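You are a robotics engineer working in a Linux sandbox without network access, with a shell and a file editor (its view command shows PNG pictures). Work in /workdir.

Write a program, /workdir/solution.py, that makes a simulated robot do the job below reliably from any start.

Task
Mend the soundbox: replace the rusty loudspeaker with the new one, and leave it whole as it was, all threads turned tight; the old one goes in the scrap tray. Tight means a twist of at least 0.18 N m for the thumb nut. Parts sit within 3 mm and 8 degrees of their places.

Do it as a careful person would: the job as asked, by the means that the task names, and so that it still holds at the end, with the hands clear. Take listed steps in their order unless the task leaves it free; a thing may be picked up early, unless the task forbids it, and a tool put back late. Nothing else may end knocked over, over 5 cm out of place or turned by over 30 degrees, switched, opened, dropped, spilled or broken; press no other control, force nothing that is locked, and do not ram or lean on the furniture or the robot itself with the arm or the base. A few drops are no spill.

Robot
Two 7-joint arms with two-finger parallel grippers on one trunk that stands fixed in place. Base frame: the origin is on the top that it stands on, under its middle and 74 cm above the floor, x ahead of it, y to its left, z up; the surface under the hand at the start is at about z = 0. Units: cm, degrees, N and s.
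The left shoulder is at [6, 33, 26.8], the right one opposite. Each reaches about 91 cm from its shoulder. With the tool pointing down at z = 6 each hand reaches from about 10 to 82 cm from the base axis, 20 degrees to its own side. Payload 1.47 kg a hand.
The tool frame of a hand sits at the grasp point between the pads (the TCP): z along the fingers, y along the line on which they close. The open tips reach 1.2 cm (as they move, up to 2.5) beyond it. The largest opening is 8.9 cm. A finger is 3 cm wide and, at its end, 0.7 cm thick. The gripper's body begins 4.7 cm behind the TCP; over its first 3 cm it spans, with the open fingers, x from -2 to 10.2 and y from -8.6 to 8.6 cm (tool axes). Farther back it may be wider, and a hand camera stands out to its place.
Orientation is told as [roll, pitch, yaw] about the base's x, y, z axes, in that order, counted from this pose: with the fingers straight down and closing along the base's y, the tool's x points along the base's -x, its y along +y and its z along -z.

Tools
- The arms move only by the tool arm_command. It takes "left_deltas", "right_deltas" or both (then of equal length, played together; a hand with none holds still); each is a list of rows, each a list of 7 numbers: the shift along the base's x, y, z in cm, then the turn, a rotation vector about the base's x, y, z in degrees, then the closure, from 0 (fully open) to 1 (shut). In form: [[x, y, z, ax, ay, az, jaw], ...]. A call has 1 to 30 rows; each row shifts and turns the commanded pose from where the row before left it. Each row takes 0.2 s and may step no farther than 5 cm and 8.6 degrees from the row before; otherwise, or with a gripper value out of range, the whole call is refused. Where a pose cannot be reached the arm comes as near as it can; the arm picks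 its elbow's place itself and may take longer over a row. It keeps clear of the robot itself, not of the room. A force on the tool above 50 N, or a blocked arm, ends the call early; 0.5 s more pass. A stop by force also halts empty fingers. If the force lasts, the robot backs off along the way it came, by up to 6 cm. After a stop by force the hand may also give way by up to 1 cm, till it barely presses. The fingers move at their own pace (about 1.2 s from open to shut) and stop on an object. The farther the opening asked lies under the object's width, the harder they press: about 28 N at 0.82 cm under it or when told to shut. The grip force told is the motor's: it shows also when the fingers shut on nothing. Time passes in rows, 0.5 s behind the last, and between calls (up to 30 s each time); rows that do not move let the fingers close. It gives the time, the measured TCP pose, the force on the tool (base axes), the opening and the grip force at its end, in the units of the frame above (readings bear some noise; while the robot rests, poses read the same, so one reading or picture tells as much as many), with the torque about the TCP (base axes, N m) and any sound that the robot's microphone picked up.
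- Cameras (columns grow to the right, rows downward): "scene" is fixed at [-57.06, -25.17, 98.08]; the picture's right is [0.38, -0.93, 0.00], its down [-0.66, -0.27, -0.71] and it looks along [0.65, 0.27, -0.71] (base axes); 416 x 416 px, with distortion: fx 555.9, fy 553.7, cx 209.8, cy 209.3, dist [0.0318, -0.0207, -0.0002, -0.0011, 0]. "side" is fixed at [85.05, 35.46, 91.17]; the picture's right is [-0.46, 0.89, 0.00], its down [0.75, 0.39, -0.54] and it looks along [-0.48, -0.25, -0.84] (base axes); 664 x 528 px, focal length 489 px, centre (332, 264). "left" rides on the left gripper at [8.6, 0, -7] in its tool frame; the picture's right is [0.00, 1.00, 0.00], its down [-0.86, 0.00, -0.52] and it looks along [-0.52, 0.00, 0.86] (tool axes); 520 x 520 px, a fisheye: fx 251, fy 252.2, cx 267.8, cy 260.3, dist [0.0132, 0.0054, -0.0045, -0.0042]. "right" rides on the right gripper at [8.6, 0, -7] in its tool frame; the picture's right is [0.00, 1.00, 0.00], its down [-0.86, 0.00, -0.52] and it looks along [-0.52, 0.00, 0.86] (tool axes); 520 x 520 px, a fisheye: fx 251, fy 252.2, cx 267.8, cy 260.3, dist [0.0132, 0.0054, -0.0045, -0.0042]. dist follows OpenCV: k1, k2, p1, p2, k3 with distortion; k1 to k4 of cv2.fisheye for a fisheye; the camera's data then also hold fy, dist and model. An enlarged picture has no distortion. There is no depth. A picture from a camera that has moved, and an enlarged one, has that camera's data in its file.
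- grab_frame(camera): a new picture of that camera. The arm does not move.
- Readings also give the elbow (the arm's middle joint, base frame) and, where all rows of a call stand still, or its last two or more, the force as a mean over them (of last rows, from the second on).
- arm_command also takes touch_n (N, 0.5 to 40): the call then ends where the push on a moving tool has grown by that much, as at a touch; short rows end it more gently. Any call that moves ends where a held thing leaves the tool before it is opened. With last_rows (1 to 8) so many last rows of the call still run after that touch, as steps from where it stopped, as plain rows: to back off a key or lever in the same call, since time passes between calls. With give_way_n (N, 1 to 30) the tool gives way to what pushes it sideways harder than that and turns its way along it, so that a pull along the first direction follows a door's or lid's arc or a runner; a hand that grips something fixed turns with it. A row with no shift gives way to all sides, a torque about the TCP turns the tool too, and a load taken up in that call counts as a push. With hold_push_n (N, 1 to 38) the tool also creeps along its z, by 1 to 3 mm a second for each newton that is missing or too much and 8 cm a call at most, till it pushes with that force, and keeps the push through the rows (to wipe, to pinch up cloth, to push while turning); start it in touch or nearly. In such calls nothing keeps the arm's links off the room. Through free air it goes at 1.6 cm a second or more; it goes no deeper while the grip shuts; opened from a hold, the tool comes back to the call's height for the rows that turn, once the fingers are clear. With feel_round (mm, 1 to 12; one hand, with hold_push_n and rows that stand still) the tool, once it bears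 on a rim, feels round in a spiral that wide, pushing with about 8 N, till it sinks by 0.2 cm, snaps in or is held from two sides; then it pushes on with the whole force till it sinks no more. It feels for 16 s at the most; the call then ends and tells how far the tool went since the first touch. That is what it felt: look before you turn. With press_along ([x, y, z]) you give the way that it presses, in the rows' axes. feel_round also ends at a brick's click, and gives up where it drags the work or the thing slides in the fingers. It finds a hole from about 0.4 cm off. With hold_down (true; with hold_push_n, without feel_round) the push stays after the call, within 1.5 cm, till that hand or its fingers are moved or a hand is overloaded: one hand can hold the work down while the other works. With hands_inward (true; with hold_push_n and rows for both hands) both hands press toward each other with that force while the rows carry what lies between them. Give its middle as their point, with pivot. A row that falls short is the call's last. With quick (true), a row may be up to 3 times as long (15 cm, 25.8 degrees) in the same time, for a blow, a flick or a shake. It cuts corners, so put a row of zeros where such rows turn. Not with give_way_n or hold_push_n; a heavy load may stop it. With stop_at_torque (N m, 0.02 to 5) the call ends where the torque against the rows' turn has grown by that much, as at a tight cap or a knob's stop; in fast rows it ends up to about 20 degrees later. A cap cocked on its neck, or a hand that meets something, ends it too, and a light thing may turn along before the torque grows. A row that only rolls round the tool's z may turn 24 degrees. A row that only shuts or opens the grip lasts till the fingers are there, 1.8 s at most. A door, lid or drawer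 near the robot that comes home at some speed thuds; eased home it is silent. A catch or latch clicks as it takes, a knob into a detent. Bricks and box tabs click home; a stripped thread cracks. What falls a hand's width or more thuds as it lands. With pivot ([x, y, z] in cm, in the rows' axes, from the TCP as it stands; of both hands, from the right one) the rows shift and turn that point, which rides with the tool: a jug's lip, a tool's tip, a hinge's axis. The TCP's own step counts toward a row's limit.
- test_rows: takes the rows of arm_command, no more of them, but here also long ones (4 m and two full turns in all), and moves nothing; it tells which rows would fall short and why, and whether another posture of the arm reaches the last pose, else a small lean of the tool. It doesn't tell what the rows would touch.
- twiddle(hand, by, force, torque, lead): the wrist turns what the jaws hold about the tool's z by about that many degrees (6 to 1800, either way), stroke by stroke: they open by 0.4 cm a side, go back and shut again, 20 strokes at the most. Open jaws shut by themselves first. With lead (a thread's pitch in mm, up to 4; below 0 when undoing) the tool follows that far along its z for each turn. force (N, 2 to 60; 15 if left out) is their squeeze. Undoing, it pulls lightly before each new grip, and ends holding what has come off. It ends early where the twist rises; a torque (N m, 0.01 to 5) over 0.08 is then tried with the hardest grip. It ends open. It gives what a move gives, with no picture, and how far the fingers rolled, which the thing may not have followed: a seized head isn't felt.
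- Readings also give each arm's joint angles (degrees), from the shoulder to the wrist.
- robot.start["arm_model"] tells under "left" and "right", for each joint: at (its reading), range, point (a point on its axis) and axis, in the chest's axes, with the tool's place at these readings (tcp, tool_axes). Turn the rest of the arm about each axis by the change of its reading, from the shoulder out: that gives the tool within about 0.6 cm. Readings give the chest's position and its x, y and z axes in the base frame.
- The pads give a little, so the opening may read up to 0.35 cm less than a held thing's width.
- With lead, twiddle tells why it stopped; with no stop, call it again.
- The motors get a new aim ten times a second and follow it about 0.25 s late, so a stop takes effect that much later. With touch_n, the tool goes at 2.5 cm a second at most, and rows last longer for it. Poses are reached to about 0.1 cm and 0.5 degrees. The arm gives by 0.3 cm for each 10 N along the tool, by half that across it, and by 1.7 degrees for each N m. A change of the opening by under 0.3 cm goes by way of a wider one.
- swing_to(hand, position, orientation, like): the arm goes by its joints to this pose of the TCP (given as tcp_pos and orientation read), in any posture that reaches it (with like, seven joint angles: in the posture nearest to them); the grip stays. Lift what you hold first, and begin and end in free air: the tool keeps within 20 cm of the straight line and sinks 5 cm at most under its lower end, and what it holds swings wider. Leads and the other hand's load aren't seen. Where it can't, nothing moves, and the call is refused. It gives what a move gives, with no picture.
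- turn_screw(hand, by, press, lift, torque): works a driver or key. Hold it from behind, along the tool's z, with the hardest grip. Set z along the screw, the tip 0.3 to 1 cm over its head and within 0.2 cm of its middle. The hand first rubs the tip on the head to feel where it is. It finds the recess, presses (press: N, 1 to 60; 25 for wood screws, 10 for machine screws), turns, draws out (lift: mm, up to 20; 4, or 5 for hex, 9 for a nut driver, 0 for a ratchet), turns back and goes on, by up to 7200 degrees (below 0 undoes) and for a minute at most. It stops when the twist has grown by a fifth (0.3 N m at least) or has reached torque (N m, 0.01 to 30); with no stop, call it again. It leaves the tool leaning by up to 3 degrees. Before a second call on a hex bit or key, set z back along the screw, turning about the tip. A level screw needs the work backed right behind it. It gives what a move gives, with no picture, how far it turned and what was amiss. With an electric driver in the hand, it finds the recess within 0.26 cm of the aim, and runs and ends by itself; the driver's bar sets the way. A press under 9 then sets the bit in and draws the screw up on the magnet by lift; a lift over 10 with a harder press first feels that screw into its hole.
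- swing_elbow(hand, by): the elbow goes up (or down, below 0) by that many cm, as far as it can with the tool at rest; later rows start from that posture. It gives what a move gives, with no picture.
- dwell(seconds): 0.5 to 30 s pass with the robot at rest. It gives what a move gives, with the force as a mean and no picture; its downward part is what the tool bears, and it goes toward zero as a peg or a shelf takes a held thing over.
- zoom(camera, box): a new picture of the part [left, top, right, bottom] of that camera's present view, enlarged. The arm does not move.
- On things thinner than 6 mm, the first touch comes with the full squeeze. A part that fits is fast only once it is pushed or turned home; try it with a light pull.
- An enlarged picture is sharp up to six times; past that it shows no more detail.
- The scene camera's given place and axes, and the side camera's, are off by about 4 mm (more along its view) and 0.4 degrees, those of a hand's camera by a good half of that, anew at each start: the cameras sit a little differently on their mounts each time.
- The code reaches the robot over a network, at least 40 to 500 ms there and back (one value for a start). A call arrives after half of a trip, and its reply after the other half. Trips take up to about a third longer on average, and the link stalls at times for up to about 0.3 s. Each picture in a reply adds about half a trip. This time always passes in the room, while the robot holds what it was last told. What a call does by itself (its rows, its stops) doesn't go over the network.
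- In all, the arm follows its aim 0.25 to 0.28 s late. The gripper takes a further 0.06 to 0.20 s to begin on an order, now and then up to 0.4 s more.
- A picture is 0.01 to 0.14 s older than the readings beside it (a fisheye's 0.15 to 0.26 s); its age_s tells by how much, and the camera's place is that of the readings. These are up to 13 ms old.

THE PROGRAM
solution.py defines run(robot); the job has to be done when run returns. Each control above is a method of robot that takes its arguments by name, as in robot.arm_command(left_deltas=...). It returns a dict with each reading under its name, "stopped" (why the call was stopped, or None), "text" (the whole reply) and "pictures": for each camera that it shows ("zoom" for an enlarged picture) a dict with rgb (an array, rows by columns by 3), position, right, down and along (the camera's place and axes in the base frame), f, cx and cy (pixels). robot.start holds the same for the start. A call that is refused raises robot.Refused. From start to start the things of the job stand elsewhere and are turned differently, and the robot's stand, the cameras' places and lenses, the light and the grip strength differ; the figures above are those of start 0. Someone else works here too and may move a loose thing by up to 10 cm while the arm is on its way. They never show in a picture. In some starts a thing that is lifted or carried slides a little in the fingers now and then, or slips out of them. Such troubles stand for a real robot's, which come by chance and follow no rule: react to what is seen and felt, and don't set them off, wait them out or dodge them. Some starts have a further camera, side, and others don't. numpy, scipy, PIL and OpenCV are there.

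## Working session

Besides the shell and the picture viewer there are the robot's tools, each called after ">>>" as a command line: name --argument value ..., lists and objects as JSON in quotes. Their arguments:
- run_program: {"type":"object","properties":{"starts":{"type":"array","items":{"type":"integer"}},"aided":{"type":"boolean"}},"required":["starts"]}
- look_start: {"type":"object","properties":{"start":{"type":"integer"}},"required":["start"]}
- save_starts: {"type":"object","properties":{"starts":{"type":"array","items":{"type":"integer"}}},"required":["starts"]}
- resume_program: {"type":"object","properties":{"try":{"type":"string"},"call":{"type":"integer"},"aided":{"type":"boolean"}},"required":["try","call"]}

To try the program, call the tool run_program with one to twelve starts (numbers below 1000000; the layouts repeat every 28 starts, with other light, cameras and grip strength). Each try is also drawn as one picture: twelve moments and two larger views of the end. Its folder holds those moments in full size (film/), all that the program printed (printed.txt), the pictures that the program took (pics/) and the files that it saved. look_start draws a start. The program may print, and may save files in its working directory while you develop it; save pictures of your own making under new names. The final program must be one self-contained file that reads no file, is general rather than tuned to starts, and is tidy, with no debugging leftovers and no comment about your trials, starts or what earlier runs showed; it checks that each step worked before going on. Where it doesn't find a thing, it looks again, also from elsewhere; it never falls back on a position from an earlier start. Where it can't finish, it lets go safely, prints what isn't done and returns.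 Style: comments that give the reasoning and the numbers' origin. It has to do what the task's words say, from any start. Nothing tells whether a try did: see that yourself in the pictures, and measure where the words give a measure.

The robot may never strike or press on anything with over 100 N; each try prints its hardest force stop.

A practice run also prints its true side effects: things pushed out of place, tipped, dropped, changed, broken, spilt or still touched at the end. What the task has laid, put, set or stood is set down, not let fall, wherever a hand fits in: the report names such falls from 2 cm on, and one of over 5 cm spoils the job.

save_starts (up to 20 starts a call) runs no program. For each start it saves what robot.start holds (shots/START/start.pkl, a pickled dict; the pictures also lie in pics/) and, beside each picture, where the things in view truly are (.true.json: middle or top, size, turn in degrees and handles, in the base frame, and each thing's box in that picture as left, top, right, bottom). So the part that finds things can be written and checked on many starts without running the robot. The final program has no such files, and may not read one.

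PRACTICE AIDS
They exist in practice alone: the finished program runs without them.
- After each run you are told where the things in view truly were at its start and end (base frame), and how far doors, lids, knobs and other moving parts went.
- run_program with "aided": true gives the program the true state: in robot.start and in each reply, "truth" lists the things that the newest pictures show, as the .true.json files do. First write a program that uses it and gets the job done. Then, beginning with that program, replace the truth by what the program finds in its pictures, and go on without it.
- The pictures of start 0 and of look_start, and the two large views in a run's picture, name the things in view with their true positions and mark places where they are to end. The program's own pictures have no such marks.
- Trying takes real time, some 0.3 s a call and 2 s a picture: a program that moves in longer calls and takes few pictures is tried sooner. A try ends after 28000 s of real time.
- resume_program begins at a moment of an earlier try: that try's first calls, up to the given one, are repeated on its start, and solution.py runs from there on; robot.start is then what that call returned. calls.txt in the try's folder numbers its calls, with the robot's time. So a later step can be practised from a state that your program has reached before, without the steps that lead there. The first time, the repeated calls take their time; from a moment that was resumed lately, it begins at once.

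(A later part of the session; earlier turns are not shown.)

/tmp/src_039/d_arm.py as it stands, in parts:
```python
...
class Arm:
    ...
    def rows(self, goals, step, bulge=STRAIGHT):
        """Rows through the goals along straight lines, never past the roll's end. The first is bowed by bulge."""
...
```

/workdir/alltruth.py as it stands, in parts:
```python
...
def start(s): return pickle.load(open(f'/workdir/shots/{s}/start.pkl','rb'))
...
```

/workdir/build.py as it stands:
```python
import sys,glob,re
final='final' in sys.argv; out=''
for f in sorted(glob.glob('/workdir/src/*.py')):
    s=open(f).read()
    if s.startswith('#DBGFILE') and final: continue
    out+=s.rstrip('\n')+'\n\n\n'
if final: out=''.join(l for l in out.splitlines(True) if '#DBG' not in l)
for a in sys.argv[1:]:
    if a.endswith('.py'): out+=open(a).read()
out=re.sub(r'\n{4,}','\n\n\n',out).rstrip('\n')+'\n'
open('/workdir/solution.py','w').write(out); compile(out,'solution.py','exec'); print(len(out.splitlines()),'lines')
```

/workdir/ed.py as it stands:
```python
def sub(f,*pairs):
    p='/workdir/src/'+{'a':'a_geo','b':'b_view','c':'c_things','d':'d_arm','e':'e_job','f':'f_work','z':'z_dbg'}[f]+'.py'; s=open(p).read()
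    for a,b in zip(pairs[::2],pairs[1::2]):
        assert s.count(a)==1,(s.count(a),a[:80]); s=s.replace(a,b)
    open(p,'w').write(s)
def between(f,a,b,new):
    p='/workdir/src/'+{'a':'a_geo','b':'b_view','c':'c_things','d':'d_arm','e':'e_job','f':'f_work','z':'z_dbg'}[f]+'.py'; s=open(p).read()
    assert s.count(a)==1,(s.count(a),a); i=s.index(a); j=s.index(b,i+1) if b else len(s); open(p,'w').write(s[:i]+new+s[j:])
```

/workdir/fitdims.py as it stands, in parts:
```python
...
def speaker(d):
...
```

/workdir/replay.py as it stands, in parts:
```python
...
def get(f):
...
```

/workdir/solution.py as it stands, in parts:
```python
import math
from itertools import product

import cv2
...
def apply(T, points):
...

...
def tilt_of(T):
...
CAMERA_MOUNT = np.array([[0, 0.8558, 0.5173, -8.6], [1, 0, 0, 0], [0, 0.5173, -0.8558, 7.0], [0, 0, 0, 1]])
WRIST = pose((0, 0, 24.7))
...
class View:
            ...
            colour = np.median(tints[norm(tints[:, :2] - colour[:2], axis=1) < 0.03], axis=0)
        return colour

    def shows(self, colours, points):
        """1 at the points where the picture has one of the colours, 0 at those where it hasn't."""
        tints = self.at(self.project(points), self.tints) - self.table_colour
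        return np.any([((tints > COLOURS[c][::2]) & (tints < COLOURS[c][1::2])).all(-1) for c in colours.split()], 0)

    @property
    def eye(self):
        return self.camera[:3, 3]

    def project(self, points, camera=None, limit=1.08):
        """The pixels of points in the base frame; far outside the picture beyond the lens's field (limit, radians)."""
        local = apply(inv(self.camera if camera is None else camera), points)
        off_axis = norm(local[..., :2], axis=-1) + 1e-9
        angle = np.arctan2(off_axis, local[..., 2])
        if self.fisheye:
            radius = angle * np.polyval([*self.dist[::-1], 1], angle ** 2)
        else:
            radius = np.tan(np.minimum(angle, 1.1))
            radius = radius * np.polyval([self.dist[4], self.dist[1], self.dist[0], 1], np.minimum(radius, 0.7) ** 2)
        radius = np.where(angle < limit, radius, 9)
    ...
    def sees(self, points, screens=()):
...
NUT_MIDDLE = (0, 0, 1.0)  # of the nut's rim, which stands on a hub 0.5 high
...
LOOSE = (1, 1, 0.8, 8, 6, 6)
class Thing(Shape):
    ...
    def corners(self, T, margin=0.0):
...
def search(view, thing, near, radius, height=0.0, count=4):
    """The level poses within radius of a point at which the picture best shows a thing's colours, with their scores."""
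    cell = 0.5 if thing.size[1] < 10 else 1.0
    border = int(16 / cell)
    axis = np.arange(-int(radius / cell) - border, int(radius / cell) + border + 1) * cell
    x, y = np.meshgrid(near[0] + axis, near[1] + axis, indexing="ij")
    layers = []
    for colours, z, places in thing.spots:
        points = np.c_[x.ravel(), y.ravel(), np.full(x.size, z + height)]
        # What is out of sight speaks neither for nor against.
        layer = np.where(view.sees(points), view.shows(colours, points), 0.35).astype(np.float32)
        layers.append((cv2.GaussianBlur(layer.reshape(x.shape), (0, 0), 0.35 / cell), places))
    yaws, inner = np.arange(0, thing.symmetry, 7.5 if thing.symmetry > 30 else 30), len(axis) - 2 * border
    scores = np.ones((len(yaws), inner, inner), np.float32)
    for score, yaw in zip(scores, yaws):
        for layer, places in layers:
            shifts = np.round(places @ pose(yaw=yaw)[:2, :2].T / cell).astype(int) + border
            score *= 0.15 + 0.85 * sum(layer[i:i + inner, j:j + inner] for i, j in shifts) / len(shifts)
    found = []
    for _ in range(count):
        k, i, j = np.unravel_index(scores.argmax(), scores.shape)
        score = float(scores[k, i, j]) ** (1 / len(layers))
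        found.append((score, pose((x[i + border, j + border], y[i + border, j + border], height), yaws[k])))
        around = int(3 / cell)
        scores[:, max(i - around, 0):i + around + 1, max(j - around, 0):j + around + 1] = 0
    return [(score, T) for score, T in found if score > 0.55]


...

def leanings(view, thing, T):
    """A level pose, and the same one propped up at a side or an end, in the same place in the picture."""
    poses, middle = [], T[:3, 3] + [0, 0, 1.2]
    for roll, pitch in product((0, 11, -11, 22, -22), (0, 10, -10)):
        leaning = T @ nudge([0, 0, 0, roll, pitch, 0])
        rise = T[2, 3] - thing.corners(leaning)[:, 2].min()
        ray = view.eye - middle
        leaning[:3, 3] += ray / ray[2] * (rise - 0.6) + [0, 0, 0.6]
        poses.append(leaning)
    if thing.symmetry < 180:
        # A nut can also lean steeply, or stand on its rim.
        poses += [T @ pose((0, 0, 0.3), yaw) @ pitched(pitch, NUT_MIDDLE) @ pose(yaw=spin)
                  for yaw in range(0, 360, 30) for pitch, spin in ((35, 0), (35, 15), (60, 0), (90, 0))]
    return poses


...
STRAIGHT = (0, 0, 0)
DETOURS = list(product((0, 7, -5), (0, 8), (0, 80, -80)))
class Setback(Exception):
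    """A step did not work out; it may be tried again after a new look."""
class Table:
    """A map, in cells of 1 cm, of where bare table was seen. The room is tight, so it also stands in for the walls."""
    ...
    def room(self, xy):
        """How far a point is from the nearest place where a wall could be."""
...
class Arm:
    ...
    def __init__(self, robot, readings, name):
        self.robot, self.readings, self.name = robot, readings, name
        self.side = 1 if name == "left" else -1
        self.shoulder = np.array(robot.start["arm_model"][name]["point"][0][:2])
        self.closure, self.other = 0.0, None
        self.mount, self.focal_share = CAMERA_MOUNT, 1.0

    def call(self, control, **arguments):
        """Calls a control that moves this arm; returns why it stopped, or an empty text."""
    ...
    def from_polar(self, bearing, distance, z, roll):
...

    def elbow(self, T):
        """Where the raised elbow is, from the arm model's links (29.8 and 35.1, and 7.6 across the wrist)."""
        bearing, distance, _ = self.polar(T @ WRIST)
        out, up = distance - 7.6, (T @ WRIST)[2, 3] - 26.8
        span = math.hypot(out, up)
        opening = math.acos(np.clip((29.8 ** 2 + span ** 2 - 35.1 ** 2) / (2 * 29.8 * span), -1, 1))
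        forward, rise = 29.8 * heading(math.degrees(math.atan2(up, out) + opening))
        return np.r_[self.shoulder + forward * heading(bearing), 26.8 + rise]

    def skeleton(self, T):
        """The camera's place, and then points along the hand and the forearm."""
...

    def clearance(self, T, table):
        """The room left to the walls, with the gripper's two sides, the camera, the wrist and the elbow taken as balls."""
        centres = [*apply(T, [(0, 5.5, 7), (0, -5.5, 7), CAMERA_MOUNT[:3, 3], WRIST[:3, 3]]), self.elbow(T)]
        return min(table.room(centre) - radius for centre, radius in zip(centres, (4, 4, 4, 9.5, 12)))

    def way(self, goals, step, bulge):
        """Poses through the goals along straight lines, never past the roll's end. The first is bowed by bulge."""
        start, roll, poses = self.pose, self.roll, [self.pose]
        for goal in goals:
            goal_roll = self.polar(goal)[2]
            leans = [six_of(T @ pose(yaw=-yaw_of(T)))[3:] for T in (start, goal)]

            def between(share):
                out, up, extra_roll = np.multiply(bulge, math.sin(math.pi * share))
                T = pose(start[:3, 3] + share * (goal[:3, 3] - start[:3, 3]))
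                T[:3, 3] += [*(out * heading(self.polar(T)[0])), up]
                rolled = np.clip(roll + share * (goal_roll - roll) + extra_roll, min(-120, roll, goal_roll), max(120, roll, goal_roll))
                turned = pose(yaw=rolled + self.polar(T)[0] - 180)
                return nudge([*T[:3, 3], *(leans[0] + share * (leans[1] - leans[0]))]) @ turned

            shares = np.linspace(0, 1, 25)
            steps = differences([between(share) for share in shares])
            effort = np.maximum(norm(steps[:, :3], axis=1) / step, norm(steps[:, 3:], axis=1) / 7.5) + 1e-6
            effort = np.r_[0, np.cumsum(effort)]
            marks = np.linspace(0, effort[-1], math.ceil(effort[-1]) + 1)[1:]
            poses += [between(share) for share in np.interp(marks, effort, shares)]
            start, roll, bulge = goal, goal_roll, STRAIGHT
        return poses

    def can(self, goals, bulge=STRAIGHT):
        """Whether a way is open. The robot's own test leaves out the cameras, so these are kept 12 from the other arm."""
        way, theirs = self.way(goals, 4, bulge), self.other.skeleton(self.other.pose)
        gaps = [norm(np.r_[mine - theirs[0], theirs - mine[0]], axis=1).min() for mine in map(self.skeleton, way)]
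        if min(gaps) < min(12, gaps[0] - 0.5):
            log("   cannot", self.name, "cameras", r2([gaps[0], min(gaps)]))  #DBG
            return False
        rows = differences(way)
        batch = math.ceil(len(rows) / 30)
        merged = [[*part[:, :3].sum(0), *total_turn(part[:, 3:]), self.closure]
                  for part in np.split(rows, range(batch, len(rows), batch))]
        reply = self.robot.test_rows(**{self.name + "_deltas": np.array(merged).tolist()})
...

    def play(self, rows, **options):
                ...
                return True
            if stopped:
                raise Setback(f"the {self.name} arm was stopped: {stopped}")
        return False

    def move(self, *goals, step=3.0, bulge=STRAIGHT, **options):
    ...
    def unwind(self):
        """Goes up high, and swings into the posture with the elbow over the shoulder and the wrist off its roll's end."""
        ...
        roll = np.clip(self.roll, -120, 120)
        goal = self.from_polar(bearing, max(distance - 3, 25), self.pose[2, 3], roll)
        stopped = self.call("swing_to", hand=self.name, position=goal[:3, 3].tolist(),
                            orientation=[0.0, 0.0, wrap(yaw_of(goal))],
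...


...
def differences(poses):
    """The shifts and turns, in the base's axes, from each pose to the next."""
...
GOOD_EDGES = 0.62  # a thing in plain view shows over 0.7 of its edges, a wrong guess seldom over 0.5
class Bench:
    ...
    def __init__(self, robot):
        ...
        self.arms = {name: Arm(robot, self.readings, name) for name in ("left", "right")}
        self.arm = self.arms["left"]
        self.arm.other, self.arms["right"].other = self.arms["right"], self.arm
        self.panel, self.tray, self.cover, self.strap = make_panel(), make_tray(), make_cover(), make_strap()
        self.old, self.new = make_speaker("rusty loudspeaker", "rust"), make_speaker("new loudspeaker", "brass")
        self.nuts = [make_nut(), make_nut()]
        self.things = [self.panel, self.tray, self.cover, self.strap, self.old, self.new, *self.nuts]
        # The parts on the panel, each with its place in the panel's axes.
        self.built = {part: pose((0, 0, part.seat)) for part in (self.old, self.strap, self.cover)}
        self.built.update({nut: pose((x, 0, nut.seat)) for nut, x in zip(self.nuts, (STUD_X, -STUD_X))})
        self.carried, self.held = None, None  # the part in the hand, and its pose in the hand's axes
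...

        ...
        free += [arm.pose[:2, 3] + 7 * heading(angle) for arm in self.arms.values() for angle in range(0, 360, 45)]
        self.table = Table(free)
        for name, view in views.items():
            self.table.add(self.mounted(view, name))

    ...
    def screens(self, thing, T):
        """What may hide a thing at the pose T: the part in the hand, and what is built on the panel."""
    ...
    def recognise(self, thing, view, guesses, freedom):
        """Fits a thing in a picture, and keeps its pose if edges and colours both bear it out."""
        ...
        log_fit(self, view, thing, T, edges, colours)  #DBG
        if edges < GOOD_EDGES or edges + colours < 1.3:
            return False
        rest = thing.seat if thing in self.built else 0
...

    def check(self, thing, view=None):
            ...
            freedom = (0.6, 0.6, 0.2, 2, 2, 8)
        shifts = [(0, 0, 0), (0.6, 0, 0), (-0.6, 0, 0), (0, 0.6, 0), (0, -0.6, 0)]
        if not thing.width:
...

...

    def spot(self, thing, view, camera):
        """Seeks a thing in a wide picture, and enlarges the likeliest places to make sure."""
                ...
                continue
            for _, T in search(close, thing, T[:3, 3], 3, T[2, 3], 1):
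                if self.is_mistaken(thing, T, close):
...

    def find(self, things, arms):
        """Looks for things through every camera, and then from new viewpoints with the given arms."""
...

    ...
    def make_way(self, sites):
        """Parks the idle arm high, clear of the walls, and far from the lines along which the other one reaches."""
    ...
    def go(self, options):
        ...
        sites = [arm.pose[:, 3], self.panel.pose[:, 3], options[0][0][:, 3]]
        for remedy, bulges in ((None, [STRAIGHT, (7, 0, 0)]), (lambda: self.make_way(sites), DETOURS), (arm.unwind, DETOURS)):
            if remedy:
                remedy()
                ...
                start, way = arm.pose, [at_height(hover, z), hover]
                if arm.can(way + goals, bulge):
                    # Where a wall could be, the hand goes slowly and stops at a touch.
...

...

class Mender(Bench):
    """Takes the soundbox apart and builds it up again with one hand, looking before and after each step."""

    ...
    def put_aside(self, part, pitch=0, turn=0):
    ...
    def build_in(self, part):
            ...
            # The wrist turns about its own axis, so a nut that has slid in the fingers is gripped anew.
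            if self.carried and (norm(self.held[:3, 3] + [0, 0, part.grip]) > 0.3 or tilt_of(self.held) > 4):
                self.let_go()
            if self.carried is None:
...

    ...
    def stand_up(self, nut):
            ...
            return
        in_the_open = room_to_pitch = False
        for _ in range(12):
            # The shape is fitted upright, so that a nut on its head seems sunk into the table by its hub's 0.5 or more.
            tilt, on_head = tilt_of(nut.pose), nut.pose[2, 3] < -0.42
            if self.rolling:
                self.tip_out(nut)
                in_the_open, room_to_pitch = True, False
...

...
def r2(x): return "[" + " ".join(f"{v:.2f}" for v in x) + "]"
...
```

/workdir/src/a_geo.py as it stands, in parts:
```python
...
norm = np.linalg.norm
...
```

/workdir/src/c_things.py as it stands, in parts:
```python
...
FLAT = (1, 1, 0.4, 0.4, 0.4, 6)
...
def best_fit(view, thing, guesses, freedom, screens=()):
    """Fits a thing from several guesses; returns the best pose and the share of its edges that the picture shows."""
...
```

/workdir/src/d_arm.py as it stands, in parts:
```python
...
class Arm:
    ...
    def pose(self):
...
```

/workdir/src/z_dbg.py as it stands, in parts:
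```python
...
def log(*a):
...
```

View /workdir/v/a.jpg

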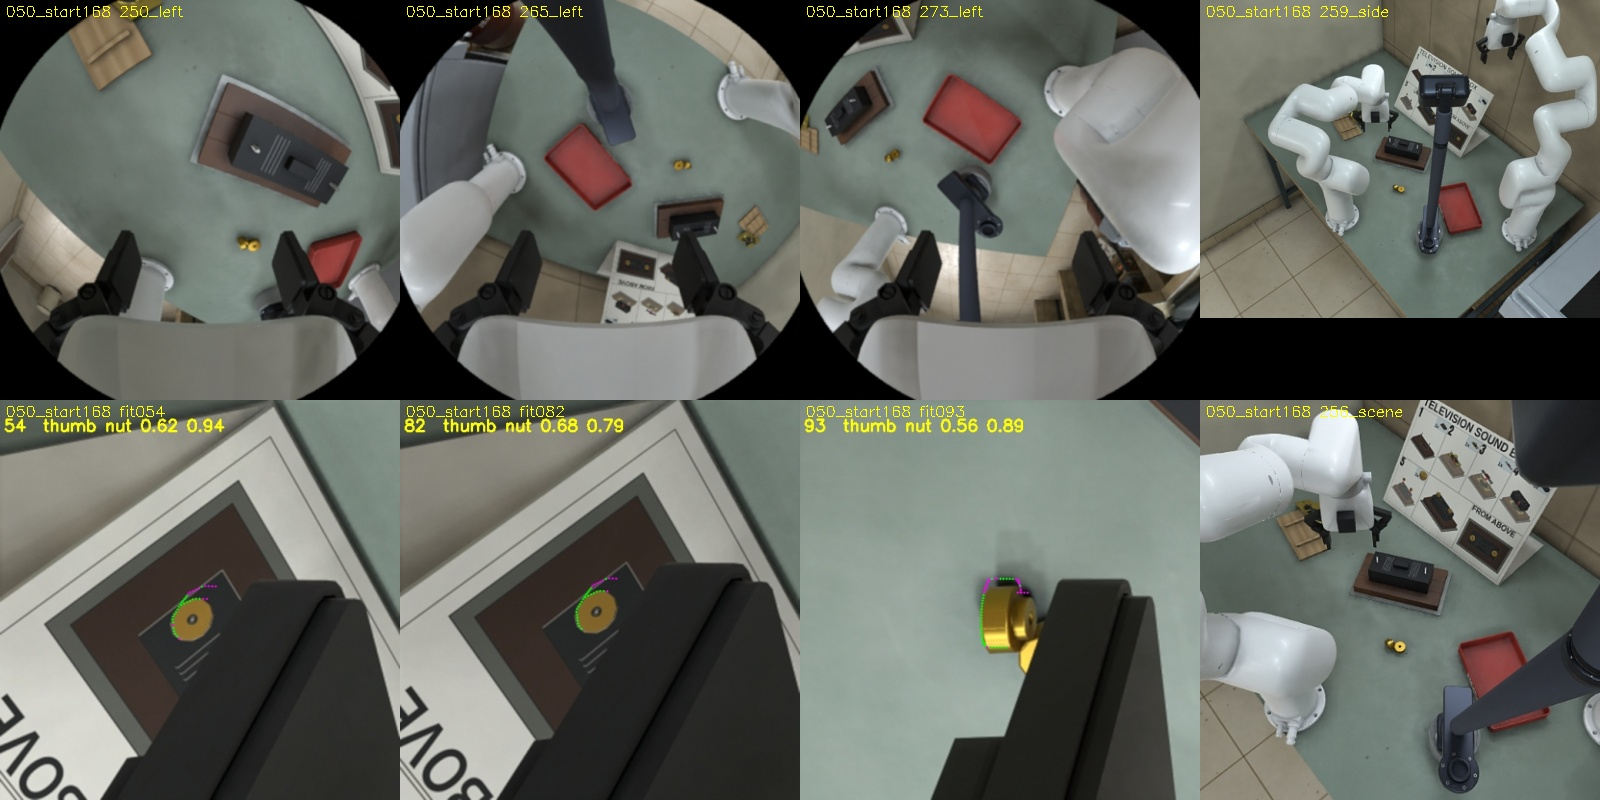

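```bash
cd /workdir && n=$(grep -n "fit 82 " runs/050_start168/log.txt | cut -d: -f1); sed -n "$((n-2)),$((n+12))p" runs/050_start168/log.txt | cut -c1-170; grep -n -E "^2(4[4-9]|5[01]) " runs/050_start168/calls.txt; grep -n -E "SETBACK|WALL" runs/050_start188/log.txt | cut -c1-150; grep -c cannot runs/050_start188/log.txt
```

```text
   fit 81  thumb nut [30.78 11.61 7.53] yaw 0.0 tilt 10.0 edges 0.06 col 0.80
1038 l arm 23  [5.86 -3.07 39.03] [-0.1, 0.0, 34.9] F [0.1, 1.0, -0.2] gap 8.85 e -15 j 45 -81  
   fit 82  thumb nut [49.97 -9.40 0.12] yaw -0.3 tilt 10.5 edges 0.68 col 0.79
   cannot left cameras [28.01 6.28]
   cannot left cameras [28.01 1.75]
   cannot left cameras [28.01 8.85]
   cannot left cameras [28.01 3.26]
   cannot left cameras [28.01 2.30]
   cannot left cameras [28.01 2.09]
   cannot left cameras [28.01 4.06]
   cannot left cameras [28.01 1.36]
   cannot left cameras [28.01 2.39]
   cannot left cameras [28.01 2.39]
   cannot left cameras [28.01 6.28]
   cannot left cameras [28.01 1.76]
244:244 795.0 s zoom
245:245 796.5 s zoom
246:246 798.1 s test_rows
247:247 801.8 s arm_command
248:248 803.1 s arm_command
249:249 804.1 s arm_command
250:250 804.4 s grab_frame
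251:251 805.7 s zoom
103:SETBACK the right arm was stopped: stopped in row 16 (right hand): the held thing left the tool; the commanded pose is now the measured one
116:   WALL -0.2
309:SETBACK the right arm was stopped: stopped in row 3 (right hand): the held thing left the tool; the commanded pose is now the measured one
380:   WALL -2.4
671:SETBACK the right arm fell short of its aim
750:SETBACK the thumb nut did not come tight
144
```

```bash
cd /workdir && n=$(grep -n "fit 82 " runs/050_start168/log.txt | cut -d: -f1); sed -n "$((n+1)),$((n+60))p" runs/050_start168/log.txt | grep -v cannot | head -16| cut -c1-150; echo; sed -n 652,760p runs/050_start188/log.txt | grep -v "cannot" | cut -c1-190 | awk 'NR<=34 || NR>=70'
```

```text
1046 r arm 18  [28.84 -33.03 47.95] [-0.3, -0.2, 80.0] F [1.0, 0.4, -1.1] gap 8.88 e 3 j 5 95  
1054 l arm 30  [47.64 -9.64 12.69] [-0.6, 10.8, 179.5] F [-3.3, 0.6, 5.0] gap 8.85 e -17 j 110 19  
1055 l arm 1  [47.66 -9.43 12.52] [-1.0, 10.4, 179.7] F [-1.5, 2.5, 1.0] gap 4.37 e -16 j 110 19  
   fit 83  thumb nut [50.20 -8.64 0.09] yaw -163.0 tilt 12.0 edges 0.15 col 0.26
1058 l arm 3  [47.62 -9.50 18.16] [-0.9, 10.4, 179.7] F [-0.2, -0.2, 0.1] gap 4.33 e -16 j 105 20  
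   fit 84  thumb nut [40.04 6.12 8.07] yaw -137.7 tilt 35.3 edges 0.37 col 0.78
   fit 85  thumb nut [55.68 31.88 0.73] yaw 43.1 tilt 36.0 edges 0.27 col 0.75
   fit 86  thumb nut [44.57 26.41 0.84] yaw -74.1 tilt 60.2 edges 0.19 col 0.60
   fit 87  thumb nut [66.83 -8.66 0.77] yaw -141.1 tilt 60.1 edges 0.20 col 0.81
   fit 88  thumb nut [64.76 -0.04 1.08] yaw -92.0 tilt 90.1 edges 0.23 col 0.68
1073 l arm 9  [47.75 -9.41 39.04] [-1.0, 10.4, 179.6] F [0.2, -0.5, 0.0] gap 4.33 e -10 j 101 26  
1078 l arm 18  [31.86 32.90 39.01] [0.2, 0.2, 70.0] F [0.7, 0.1, 0.5] gap 4.33 e -5 j 8 -117  
   fit 89  thumb nut [67.98 2.84 -0.07] yaw -6.7 tilt 0.9 edges 0.20 col 0.61
   fit 90  thumb nut [68.26 -3.76 0.30] yaw 0.0 tilt 10.9 edges 0.21 col 0.70
1086 l arm 16  [6.06 -3.06 39.09] [-0.1, -0.1, 34.8] F [0.1, -0.1, 1.0] gap 4.33 e -21 j 49 -96  
   fit 91  thumb nut [51.70 -10.77 0.78] yaw -14.6 tilt 91.6 edges 0.34 col 0.72

1747 r arm 10 {'touch_n': 3} [14.98 -17.75 11.76] [0.4, -0.6, 86.6] F [-0.5, 1.0, -0.9] gap 2.5 e -5 j 169 160 stopped in row 5 (right hand): the force on the tool changed by as much as was 
   AIM thumb nut [0.00 0.00] off [0.09 0.04 -0.03 0.06 -0.02 0.00] True
1748 r arm 1  [14.97 -17.78 13.02] [0.4, -0.6, 86.6] F [0.2, 0.3, -0.2] gap 2.5 e -5 j 170 160  
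   fit 94 held thumb nut [14.96 -17.73 10.21] yaw -95.6 tilt 1.1 edges 0.95 col 0.00
   held [0.02 -0.00 -2.81 2.58 0.62 177.79]
   fit 95  panel [15.39 -11.90 0.03] yaw 85.9 tilt 0.1 edges 0.96 col 0.85
1752 r arm 4 {'touch_n': 5} [14.98 -17.78 12.05] [0.5, -1.7, 86.6] F [-0.5, -0.5, -0.3] gap 2.5 e -5 j 168 159  
1753 r arm 2  [14.97 -17.97 12.01] [0.5, -1.7, 86.6] F [0.0, 0.5, -0.2] gap 2.5 e -5 j 168 159  
1754 r arm 1  [14.98 -17.95 12.04] [0.5, -1.7, 86.6] F [-0.4, -0.4, -0.5] gap 2.5 e -5 j 168 159  
1755 r arm 1  [15.11 -17.89 12.05] [0.5, -1.7, 86.6] F [0.6, 0.7, -1.0] gap 2.5 e -5 j 168 159  
1756 r arm 1  [14.95 -17.83 12.03] [-0.2, -1.5, 86.6] F [0.5, 0.3, -0.6] gap 2.5 e -5 j 169 160  
1757 r arm 1  [15.00 -17.91 12.16] [0.8, -1.8, 86.6] F [-1.0, 0.4, -0.7] gap 2.5 e -5 j 168 159  
1760 r arm 11 {'touch_n': 3} [15.03 -17.88 11.32] [0.2, -1.5, 86.6] F [0.1, 0.2, 0.9] gap 2.5 e -9 j 159 166  
   AIM thumb nut [0.00 0.00] off [-0.01 -0.04 -0.49 -0.17 0.17 0.02] False
1764 r arm 12 {'touch_n': 4} [15.03 -17.89 11.31] [0.2, -1.5, 86.6] F [-0.1, 0.1, -0.3] gap 2.5 e -9 j 159 166  
   SEAT thumb nut [0.01 -0.03 0.75 -0.17 0.17 0.02]
   fit 96 held thumb nut [15.02 -17.82 8.52] yaw -95.7 tilt 0.6 edges 0.90 col 0.00
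   held [-0.00 0.00 -2.79 3.07 0.46 177.68]
1768 r arm 12 {'touch_n': 4} [15.03 -17.89 11.31] [0.2, -1.5, 86.6] F [0.4, -0.1, 0.3] gap 2.5 e -9 j 159 166  
SETBACK the right arm fell short of its aim
1770 r arm 2 {'touch_n': 10} [15.04 -17.87 14.27] [0.2, -1.5, 86.6] F [0.3, 0.3, 0.1] gap 2.5 e -9 j 161 167  
1780 l arm 2  [42.43 12.03 48.01] [0.0, 0.2, -110.3] F [0.3, 0.3, 0.0] gap 8.86 e 0 j 7 99  
1799 r arm 28  [15.09 -17.75 14.31] [0.0, -2.3, -121.8] F [0.1, 0.8, -1.4] gap 2.44 e -15 j 149 27  
   fit 97 held thumb nut [15.03 -17.88 11.54] yaw 53.7 tilt 0.6 edges 0.85 col 0.00
   held [0.03 0.02 -2.78 2.53 0.14 175.46]
   fit 98  panel [15.45 -11.93 -0.02] yaw 85.9 tilt 0.1 edges 0.89 col 0.82
1803 r arm 7 {'touch_n': 5} [15.02 -17.68 12.08] [0.1, -1.3, -122.3] F [0.5, -0.5, -0.5] gap 2.44 e -14 j 147 27  
1805 r arm 2  [15.09 -17.74 11.96] [-0.2, -1.7, -121.8] F [0.6, -0.3, -0.8] gap 2.44 e -15 j 146 26  
1807 r arm 9 {'touch_n': 3} [15.10 -17.70 11.16] [0.1, -2.0, -121.8] F [-2.5, 0.1, 0.0] gap 2.44 e -12 j 150 23  
   AIM thumb nut [0.00 0.00] off [-0.05 0.02 -0.61 0.07 -0.35 0.08] False
1810 r arm 10 {'touch_n': 4} [15.03 -17.77 10.54] [0.3, -1.5, -121.8] F [1.2, 0.9, -3.5] gap 2.44 e -10 j 154 20 stopped in row 8 (right hand): the force on the tool changed by as much as wa
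   SEAT thumb nut [0.07 -0.01 0.01 0.27 0.15 0.08]
   fit 99 held thumb nut [15.04 -17.80 7.83] yaw 53.4 tilt 1.5 edges 0.93 col 0.00
   held [-0.05 0.00 -2.71 4.45 0.37 175.15]
```

```bash
cd /workdir && sed -n 735,800p runs/050_start188/log.txt | grep -v "cannot" | cut -c1-230 | head -40; echo; grep -n "STEP" runs/050_start188/log.txt; grep -v cannot runs/050_start188/log.txt | awk '/^[0-9]+ r /{for(i=1;i<=NF;i++) if($i=="j"){j=$(i+1); if((j>90||j<-90)!=(p>90||p<-90)) print NR": "substr($0,1,150); p=j}}' | head
```

```text
1807 r arm 9 {'touch_n': 3} [15.10 -17.70 11.16] [0.1, -2.0, -121.8] F [-2.5, 0.1, 0.0] gap 2.44 e -12 j 150 23  
   AIM thumb nut [0.00 0.00] off [-0.05 0.02 -0.61 0.07 -0.35 0.08] False
1810 r arm 10 {'touch_n': 4} [15.03 -17.77 10.54] [0.3, -1.5, -121.8] F [1.2, 0.9, -3.5] gap 2.44 e -10 j 154 20 stopped in row 8 (right hand): the force on the tool changed by as much as was asked; the commanded pose now l 
   SEAT thumb nut [0.07 -0.01 0.01 0.27 0.15 0.08]
   fit 99 held thumb nut [15.04 -17.80 7.83] yaw 53.4 tilt 1.5 edges 0.93 col 0.00
   held [-0.05 0.00 -2.71 4.45 0.37 175.15]
1814 r arm 9  [15.13 -17.81 10.62] [0.3, -1.7, -61.7] F [0.5, 0.8, 0.0] gap 3.85 e -9 j 156 -40  
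1822 r twi 0 {'by': 90, 'torque': 0.26} [14.89 -17.88 10.60] [1.4, 0.0, -151.9] F [0.3, 0.0, 0.0] gap 3.85 e -5 j 167 43  ['fingers rolled: 90.0', 'strokes: 2']
1824 r arm 13  [14.94 -17.86 10.68] [1.5, 0.2, -110.5] F [0.6, 0.1, -0.6] gap 3.85 e -8 j 158 8  
1832 r twi 0 {'by': 90, 'torque': 0.26} [14.95 -17.84 10.65] [0.1, 1.6, 159.5] F [-0.2, -0.1, -1.0] gap 3.71 e -2 j 175 86  ['fingers rolled: 90.0', 'strokes: 2']
1834 r arm 17  [14.98 -17.88 10.71] [0.3, 1.6, 167.8] F [0.8, -0.8, 0.5] gap 3.71 e -8 j 158 90  
1863 r twi 0 {'by': 90, 'torque': 0.26} [14.61 -18.36 10.71] [0.3, 2.2, 145.5] F [1.0, -0.2, 0.2] gap 3.86 e -9 j 157 114  ['fingers rolled: 90.0', 'strokes: 4']
1864 r arm 21  [14.61 -18.36 10.71] [0.2, 2.2, 145.5] F [0.2, 0.1, 0.2] gap 3.86 e -9 j 157 114  
1868 r twi 0 {'by': 90, 'torque': 0.26} [14.76 -18.16 10.83] [-0.9, 1.9, 105.3] F [-2.1, -1.0, 1.0] gap 2.42 e -6 j 165 148 the arm has no room for the strokes ['fingers rolled: 40.0', 'strokes: 1']
1870 r arm 1  [14.84 -18.12 10.83] [-1.5, 1.8, 105.3] F [-0.1, -0.4, 0.8] gap 4.23 e -8 j 158 153  
SETBACK the thumb nut did not come tight
1871 r arm 2  [14.83 -18.08 13.92] [-1.6, 1.7, 105.3] F [-0.4, 1.0, 0.0] gap 4.23 e -9 j 161 154  
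1873 r arm 3  [14.75 -18.02 19.05] [-1.6, 1.7, 105.3] F [0.6, 0.3, 0.1] gap 4.23 e -10 j 164 155  
1879 r arm 24  [15.23 -15.89 18.95] [0.1, 0.1, -94.1] F [0.1, 0.7, -0.1] gap 4.23 e -28 j 137 28  
   fit 100  panel [15.27 -12.19 -0.05] yaw 85.3 tilt 0.1 edges 0.92 col 0.86
   fit 101  thumb nut [14.76 -18.27 7.38] yaw 53.0 tilt 0.0 edges 0.94 col 0.97
   SEATED thumb nut [-0.24 -0.13 0.00 0.00 0.00 -0.03]
1882 r arm 3  [15.02 -16.19 19.01] [0.1, 0.1, -94.6] F [0.8, -0.5, -0.1] gap 4.23 e -28 j 138 28  
   fit 102  panel [15.27 -12.19 -0.03] yaw 85.3 tilt 0.1 edges 0.94 col 0.86
1886 l arm 2  [42.41 12.02 47.95] [0.0, 0.2, -110.3] F [0.7, -0.3, -0.4] gap 8.86 e 0 j 7 99  
1902 r arm 8  [14.85 -16.26 39.10] [0.1, 0.2, -94.6] F [0.3, 0.5, 0.2] gap 4.23 e -25 j 156 28  

1:STEP find the panel
22:STEP take off the thumb nut
172:STEP take off the thumb nut
295:STEP take off the rear cover
337:STEP take off the clamp strap
360:STEP scrap the rusty loudspeaker
393:STEP fit the new loudspeaker
438:STEP fit the clamp strap
480:STEP fit the rear cover
520:STEP fit the thumb nut
626:STEP fit the thumb nut
145: 469 r arm 8  [31.86 -65.97 15.59] [0.2, 0.2, 128.3] F [0.6, -0.4, -0.9] gap 2.41 e 1 j -151 -2  
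292: 969 r arm 25  [41.87 -64.01 18.65] [0.3, 0.1, 109.7] F [-1.5, -0.1, -0.1] gap 1.63 e 16 j -90 1  
355: 1104 r arm 27  [15.99 21.94 15.01] [9.8, -5.9, -168.4] F [0.1, -0.2, -0.6] gap 5.2 e 13 j 116 43  
443: 1242 r arm 17 {'touch_n': 5} [41.91 -63.97 9.80] [0.1, 0.0, 109.4] F [0.5, 0.2, -0.4] gap 3.39 e -23 j 88 73  
448: 1254 r arm 5 {'touch_n': 10} [41.90 -63.92 18.96] [-0.4, -0.1, 109.4] F [0.5, 0.3, -0.6] gap 1.61 e -22 j 98 69  
483: 1306 r arm 17 {'touch_n': 5} [32.78 -66.76 5.50] [-0.5, -0.1, 137.0] F [0.6, -0.6, -0.8] gap 4.39 e -24 j 84 37  
488: 1318 r arm 5 {'touch_n': 10} [32.67 -66.76 14.51] [0.1, 0.0, 136.7] F [0.4, -0.1, 0.0] gap 2.53 e -23 j 98 34  
657: 1906 r swi 0  [17.68 -10.97 39.05] [0.0, 0.1, -94.6] F [0.1, -0.3, 0.4] gap 4.23 e 1 j 1 -24  
```

```bash
cd /workdir && cat > t_hop.py <<'EOF'
from replay import *
import re,time
from multiprocessing import Pool
jobs=[]
for d in sorted(glob.glob('runs/0[345]*_start*')):
    try: L=open(d+'/log.txt').read()
    except: continue
    F=[(int(m[1]),m[2],np.array(m[3].split(),float),float(m[4])) for m in re.finditer(r'fit (\d+)  (panel|scrap tray) \[(.*?)\].*edges (\S+)',L)]
    for n,name,p,e in F:
        if e<0.7:
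            good=[q for k,nm,q,ee in F if nm==name and ee>0.7 and k>n]
            ref=good[0] if good else np.array([19.3,-13.2,0]) if 'start180' in d else None
            if ref is not None: jobs.append((f'{d}/fit{n:03d}.pkl',name,e,norm(p[:2]-ref[:2]),ref))
def hop(v,t,T,scr,shifts):
    return best_fit(v,t,[T@pose(s) for s in shifts],FLAT,scr)
S1=[(0,0,0),(.6,0,0),(-.6,0,0),(0,.6,0),(0,-.6,0),(1.8,0,0),(-1.8,0,0),(0,0,.4),(0,0,-.4)]
S2=[(x,y,0) for x in (0,.5,-.5,1.1,-1.1,1.8,-1.8) for y in (0,.6,-.6,1.3,-1.3)]
S3=[(x,y,0) for x in (0,.7,-.7,1.5,-1.5) for y in (0,.9,-.9)]
def work(j):
    f,name,e,d,ref=j
    v,t,T,scr=get(f); o=[]
    for S in (S1,S3,S2):
        t0=time.time(); T2,e2=hop(v,t,T,scr,S); o.append((e2,norm(T2[:2,3]-ref[:2]),time.time()-t0))
    return f[5:-4],name,e,d,o
with Pool(4) as p: R=p.map(work,jobs)
for name in ('panel','scrap tray'):
    for near in (True,False):
        r=[x for x in R if x[1]==name and (x[3]<3.5)==near]
        print(name,'near' if near else 'far',len(r),'before',sum(x[2]>=.62 for x in r),'after',[sum(x[4][k][0]>=.62 for x in r) for k in range(3)],'worst',[round(max([x[4][k][1] for x in r if x[4][k][0]>=.62]+[0]),1) for k in range(3)],'t',[round(np.mean([x[4][k][2] for x in r]),1) for k in range(3)] if r else '')
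for x in R:
    if 'start180' in x[0]: print(x[0],x[2],round(x[3],1),np.round(x[4],2)[:,:2].tolist())
EOF
nproc; timeout 570 python3 t_hop.py
```

```text
2
panel near 75 before 16 after [55, 55, 61] worst [np.float64(1.3), np.float64(1.3), np.float64(1.3)] t [np.float64(0.5), np.float64(0.7), np.float64(1.5)]
panel far 9 before 0 after [0, 0, 0] worst [0, 0, 0] t [np.float64(0.4), np.float64(0.7), np.float64(1.5)]
scrap tray near 51 before 5 after [27, 23, 33] worst [np.float64(1.9), np.float64(1.8), np.float64(1.9)] t [np.float64(0.3), np.float64(0.4), np.float64(0.9)]
scrap tray far 14 before 0 after [1, 1, 1] worst [np.float64(3.9), np.float64(5.3), np.float64(3.9)] t [np.float64(0.3), np.float64(0.4), np.float64(0.9)]
050_start180/fit001 0.42 0.3 [[0.96, 0.14], [0.96, 0.14], [0.96, 0.14]]
050_start180/fit002 0.29 1.0 [[0.96, 0.14], [0.96, 0.14], [0.96, 0.14]]
050_start180/fit005 0.59 1.2 [[0.58, 0.96], [0.7, 0.5], [0.71, 0.5]]
050_start180/fit006 0.1 61.8 [[0.1, 61.75], [0.1, 61.75], [0.1, 61.75]]
050_start180/fit007 0.39 1.9 [[0.47, 2.11], [0.47, 2.12], [0.49, 1.37]]
050_start180/fit008 0.37 1.9 [[0.46, 2.11], [0.54, 0.89], [0.56, 0.09]]
050_start180/fit009 0.45 0.6 [[0.87, 0.08], [0.87, 0.08], [0.87, 0.08]]
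050_start180/fit010 0.51 0.5 [[0.72, 0.06], [0.72, 0.06], [0.72, 0.06]]
```

```bash
cd /workdir && cat > /tmp/e2.py <<'EOF'
import sys,re; sys.path.insert(0,'/workdir')
from ed import *
# ---- arms: walls along the whole way, backing off a block, unwinding
sub('d', '''        self.closure, self.other = 0.0, None
''', '''        self.closure, self.other, self.table = 0.0, None, None
        self.blocked = []  # the hand's places at which the arm has met something
''',
'''    def elbow(self, T):
''', '''    @property
    def is_wound(self):
        """Passing close by the shoulder twists the upper arm, and from about 150 on the hand falls short of its aims."""
        return abs(self.readings[self.name + "_joint angles"][2]) > 100

    def elbow(self, T):
''')
between('d', '    def clearance(self, T, table):', '    def way(', '''    def margins(self, T):
        """The room left to the walls, for the gripper's two sides, the camera, the wrist and the elbow taken as balls."""
        centres = [*apply(T, [(0, 5.5, 7), (0, -5.5, 7), CAMERA_MOUNT[:3, 3], WRIST[:3, 3]]), self.elbow(T)]
        return np.array([self.table.room(centre) for centre in centres]) - (4, 4, 4, 9.5, 12)

    def clearance(self, T):
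        return self.margins(T).min()

''')
between('d', '    def can(self, goals, bulge=STRAIGHT):', '        rows = differences(way)', '''    def can(self, goals, bulge=STRAIGHT, slack=0.5):
        """Whether a way is open. The robot's own test knows neither the room nor the cameras."""
        way, theirs = self.way(goals, 4, bulge), self.other.skeleton(self.other.pose)
        # The elbow swings back as the hand passes the shoulder, so a way may come nearer to a wall than its ends do.
        ends = np.minimum(np.min([self.margins(T) for T in (way[0], *goals)], 0), 0)
        if (np.min([self.margins(T) for T in way], 0) < ends - slack).any():
            log("   cannot", self.name, "walls", r2(ends), r2(np.min([self.margins(T) for T in way], 0)))  #DBG
            return False
        # Each camera keeps 12 from the other arm, and the hand 5 from where it was blocked; what is nearer may only part.
        cameras = [norm(np.r_[mine - theirs[0], theirs - mine[0]], axis=1).min() - 12 for mine in map(self.skeleton, way)]
        for gaps in (cameras, *([norm(T[:3, 3] - place) - 5 for T in way] for place in self.blocked)):
            if min(gaps) < min(0, gaps[0] - 0.5):
                log("   cannot", self.name, "cameras", r2([gaps[0], min(gaps)]))  #DBG
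                return False
''')
sub('d', '''            if stopped:
                raise Setback(f"the {self.name} arm was stopped: {stopped}")
        return False
''', '''            if blocked := re.search(r"row (\\d+).*something outside", stopped):
                # A blocked arm stays leaning on what it has met, so it takes back its last rows.
                self.blocked.append(self.pose[:3, 3])
                back = rows[:first + int(blocked[1])][::-1][:3] * [-1, -1, -1, -1, -1, -1, 1]
                self.call("arm_command", **{self.name + "_deltas": back.tolist()})
            if stopped:
                raise Setback(f"the {self.name} arm was stopped: {stopped}")
        return False
''',
'''        goal = self.from_polar(bearing, max(distance - 3, 25), self.pose[2, 3], roll)
''', '''        goals = [self.from_polar(bearing, max(distance + out, 25), self.pose[2, 3], roll) for out in (-3, 0, 3, 6)]
        goal = max(goals, key=lambda T: min(self.clearance(T), 1))
''')
sub('a', 'import math\n', 'import math\nimport re\n')
sub('e', '''        self.table = Table(free)
''', '''        self.table = self.arm.table = self.arm.other.table = Table(free)
''',
'''        for remedy, bulges in ((None, [STRAIGHT, (7, 0, 0)]), (lambda: self.make_way(sites), DETOURS), (arm.unwind, DETOURS)):
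''', '''        # The table's edge need not be a wall, so in the last resort a way may pass a little beyond it.
        for remedy, bulges, slack in ((None, [STRAIGHT, (7, 0, 0)], 0.5), (lambda: self.make_way(sites), DETOURS, 0.5), (arm.unwind, DETOURS, 6)):
''',
'if arm.can(way + goals, bulge):', 'if arm.can(way + goals, bulge, slack):')
for k,p in (('e','e_job'),('f','f_work')):
    f=f'/workdir/src/{p}.py'; s=open(f).read()
    s=re.sub(r'(clearance\((?:[^()]|\([^()]*\))*?), (?:self\.)?table\)', r'\1)', s); open(f,'w').write(s)

# ---- seeing
sub('c', '''        around = int(3 / cell)
''', '''        around = int(min(3, 0.6 * thing.size[0]) / cell)
''',
'''def leanings(view, thing, T):
''', '''def nearby(thing, T):
    """A pose, and others around it from which a fit may start."""
    shifts = [(0, 0, 0), (0.6, 0, 0), (-0.6, 0, 0), (0, 0.6, 0), (0, -0.6, 0)]
    if not thing.width:
        # Seen from afar, the panel and the tray are told worst along their length and in height.
        shifts += [(1.8, 0, 0), (-1.8, 0, 0), (0, 0, 0.4), (0, 0, -0.4)]
    return [T @ pose(shift, yaw) for shift in shifts for yaw in (0, 15)[:1 + (thing.symmetry < 180)]]


def leanings(view, thing, T):
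''')
between('e', '        shifts = [(0, 0, 0), (0.6, 0, 0)', '    def spot(', '''        return view is not None and self.recognise(thing, view, nearby(thing, thing.pose), freedom)

    def is_mistaken(self, thing, T, view):
        """Whether a nut at the pose T would be in line with the other nut, or with the brass of the new speaker."""
        if thing not in self.nuts:
            return False
        others = [(apply(nut.pose, NUT_MIDDLE), 1.3) for nut in self.nuts if nut is not thing]
        others += [(apply(self.new.pose, (x, 0, 1)), 2) for x in (-5, 0, 5)] * (self.new not in self.built)
        ray = apply(T, NUT_MIDDLE) - view.eye
        return any(norm(np.cross(middle - view.eye, ray)) < radius * norm(ray) for middle, radius in others)

''')
sub('e', '''        if edges < GOOD_EDGES or edges + colours < 1.3:
''', '''        if edges < GOOD_EDGES or edges + colours < 1.3 or self.is_mistaken(thing, T, view):
''')
between('e', '            for _, T in search(close, thing, T[:3, 3], 3, T[2, 3], 1):', '    def find(', '''            for _, T in search(close, thing, T[:3, 3], 3, T[2, 3], 1 + (thing in self.nuts)):
                # Half hidden by a finger, a nut printed on the leaflet could pass for a real one.
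                if self.is_mistaken(thing, T, close) or thing in self.nuts and close.sees(thing.corners(T)).mean() < 0.7:
                    continue
                turned = [T @ pose((x, 0, 0), yaw) for x in (0, 0.5, -0.5) for yaw in (0, 7, -7)]
                if thing.width:
                    guesses, freedom = leanings(close, thing, T) + turned, LOOSE
                else:
                    # Where edges run side by side a first fit may catch on the wrong one, so a second starts around it.
                    guesses, freedom = nearby(thing, best_fit(close, thing, turned, FLAT, self.screens(thing, T))[0]), FLAT
                if self.recognise(thing, close, guesses, freedom):
                    return True
        return False

''')

# ---- the work
sub('f', '''        arm = self.arm
        for _ in range(5):
            if part in self.built:
''', '''        arm = self.arm
        if arm.is_wound:
            arm.unwind()
        for _ in range(5):
            if part in self.nuts and part not in (self.lost, *self.built) and not self.lost and not is_upright(part):
                self.lost = part
                raise Setback("the thumb nut has fallen over")
            if part in self.built:
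''',
'''            if self.carried and (norm(self.held[:3, 3] + [0, 0, part.grip]) > 0.3 or tilt_of(self.held) > 4):
''', '''            if self.carried and (norm(self.held[:3, 3] + [0, 0, part.grip]) > 0.3 or tilt_of(self.held) > 4 or self.arm.is_wound):
''',
'''        in_the_open = room_to_pitch = False
        for _ in range(12):
            # The shape is fitted upright, so that a nut on its head seems sunk into the table by its hub's 0.5 or more.
            tilt, on_head = tilt_of(nut.pose), nut.pose[2, 3] < -0.42
            if self.rolling:
''', '''        other, in_the_open, room_to_pitch = self.nuts[nut is self.nuts[0]], False, False
        for _ in range(12):
            tilt, on_head = tilt_of(nut.pose), not is_upright(nut)
            crowded = not self.carried and other not in self.built and norm((other.pose - nut.pose)[:2, 3]) < 4.5
            if self.carried is other or crowded:
                # It has rolled up against the other nut, which leaves no room for a finger.
                self.put_aside(other)
            elif self.rolling:
''',
'''class Mender(Bench):
''', '''def is_upright(nut):
    """The shape is fitted hub down, so that a nut on its head seems sunk into the table by its hub's 0.5 or more."""
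    return tilt_of(nut.pose) <= 8 and nut.pose[2, 3] > -0.42


class Mender(Bench):
''')
sub('f', 'part not in (self.lost, *self.built) and not self.lost and', 'part not in self.built and not self.lost and')
EOF
python3 /tmp/e2.py && python3 build.py && grep -n "clearance(" src/*.py && python3 -m pyflakes solution.py 2>&1 | head
```

```text
1671 lines
src/d_arm.py:124:    def clearance(self, T):
src/d_arm.py:226:        goal = max(goals, key=lambda T: min(self.clearance(T), 1))
src/e_job.py:178:            if arm.clearance(goal) > 1:
src/e_job.py:199:        return cost + max(0, -arm.clearance(raised(T, 8)))
src/e_job.py:213:            if idle.clearance(goal) > 1:
src/e_job.py:240:                    gently = {"touch_n": 10} if arm.clearance(hover) < 0 else {}
src/e_job.py:241:                    log("   WALL", round(arm.clearance(hover), 1)) if gently else 0  #DBG
src/f_work.py:294:            if around > 1 and not (pitch and (arm.clearance(leaning) < 0 or headroom(line).min() < 9)):
python3.13: No module named pyflakes
```

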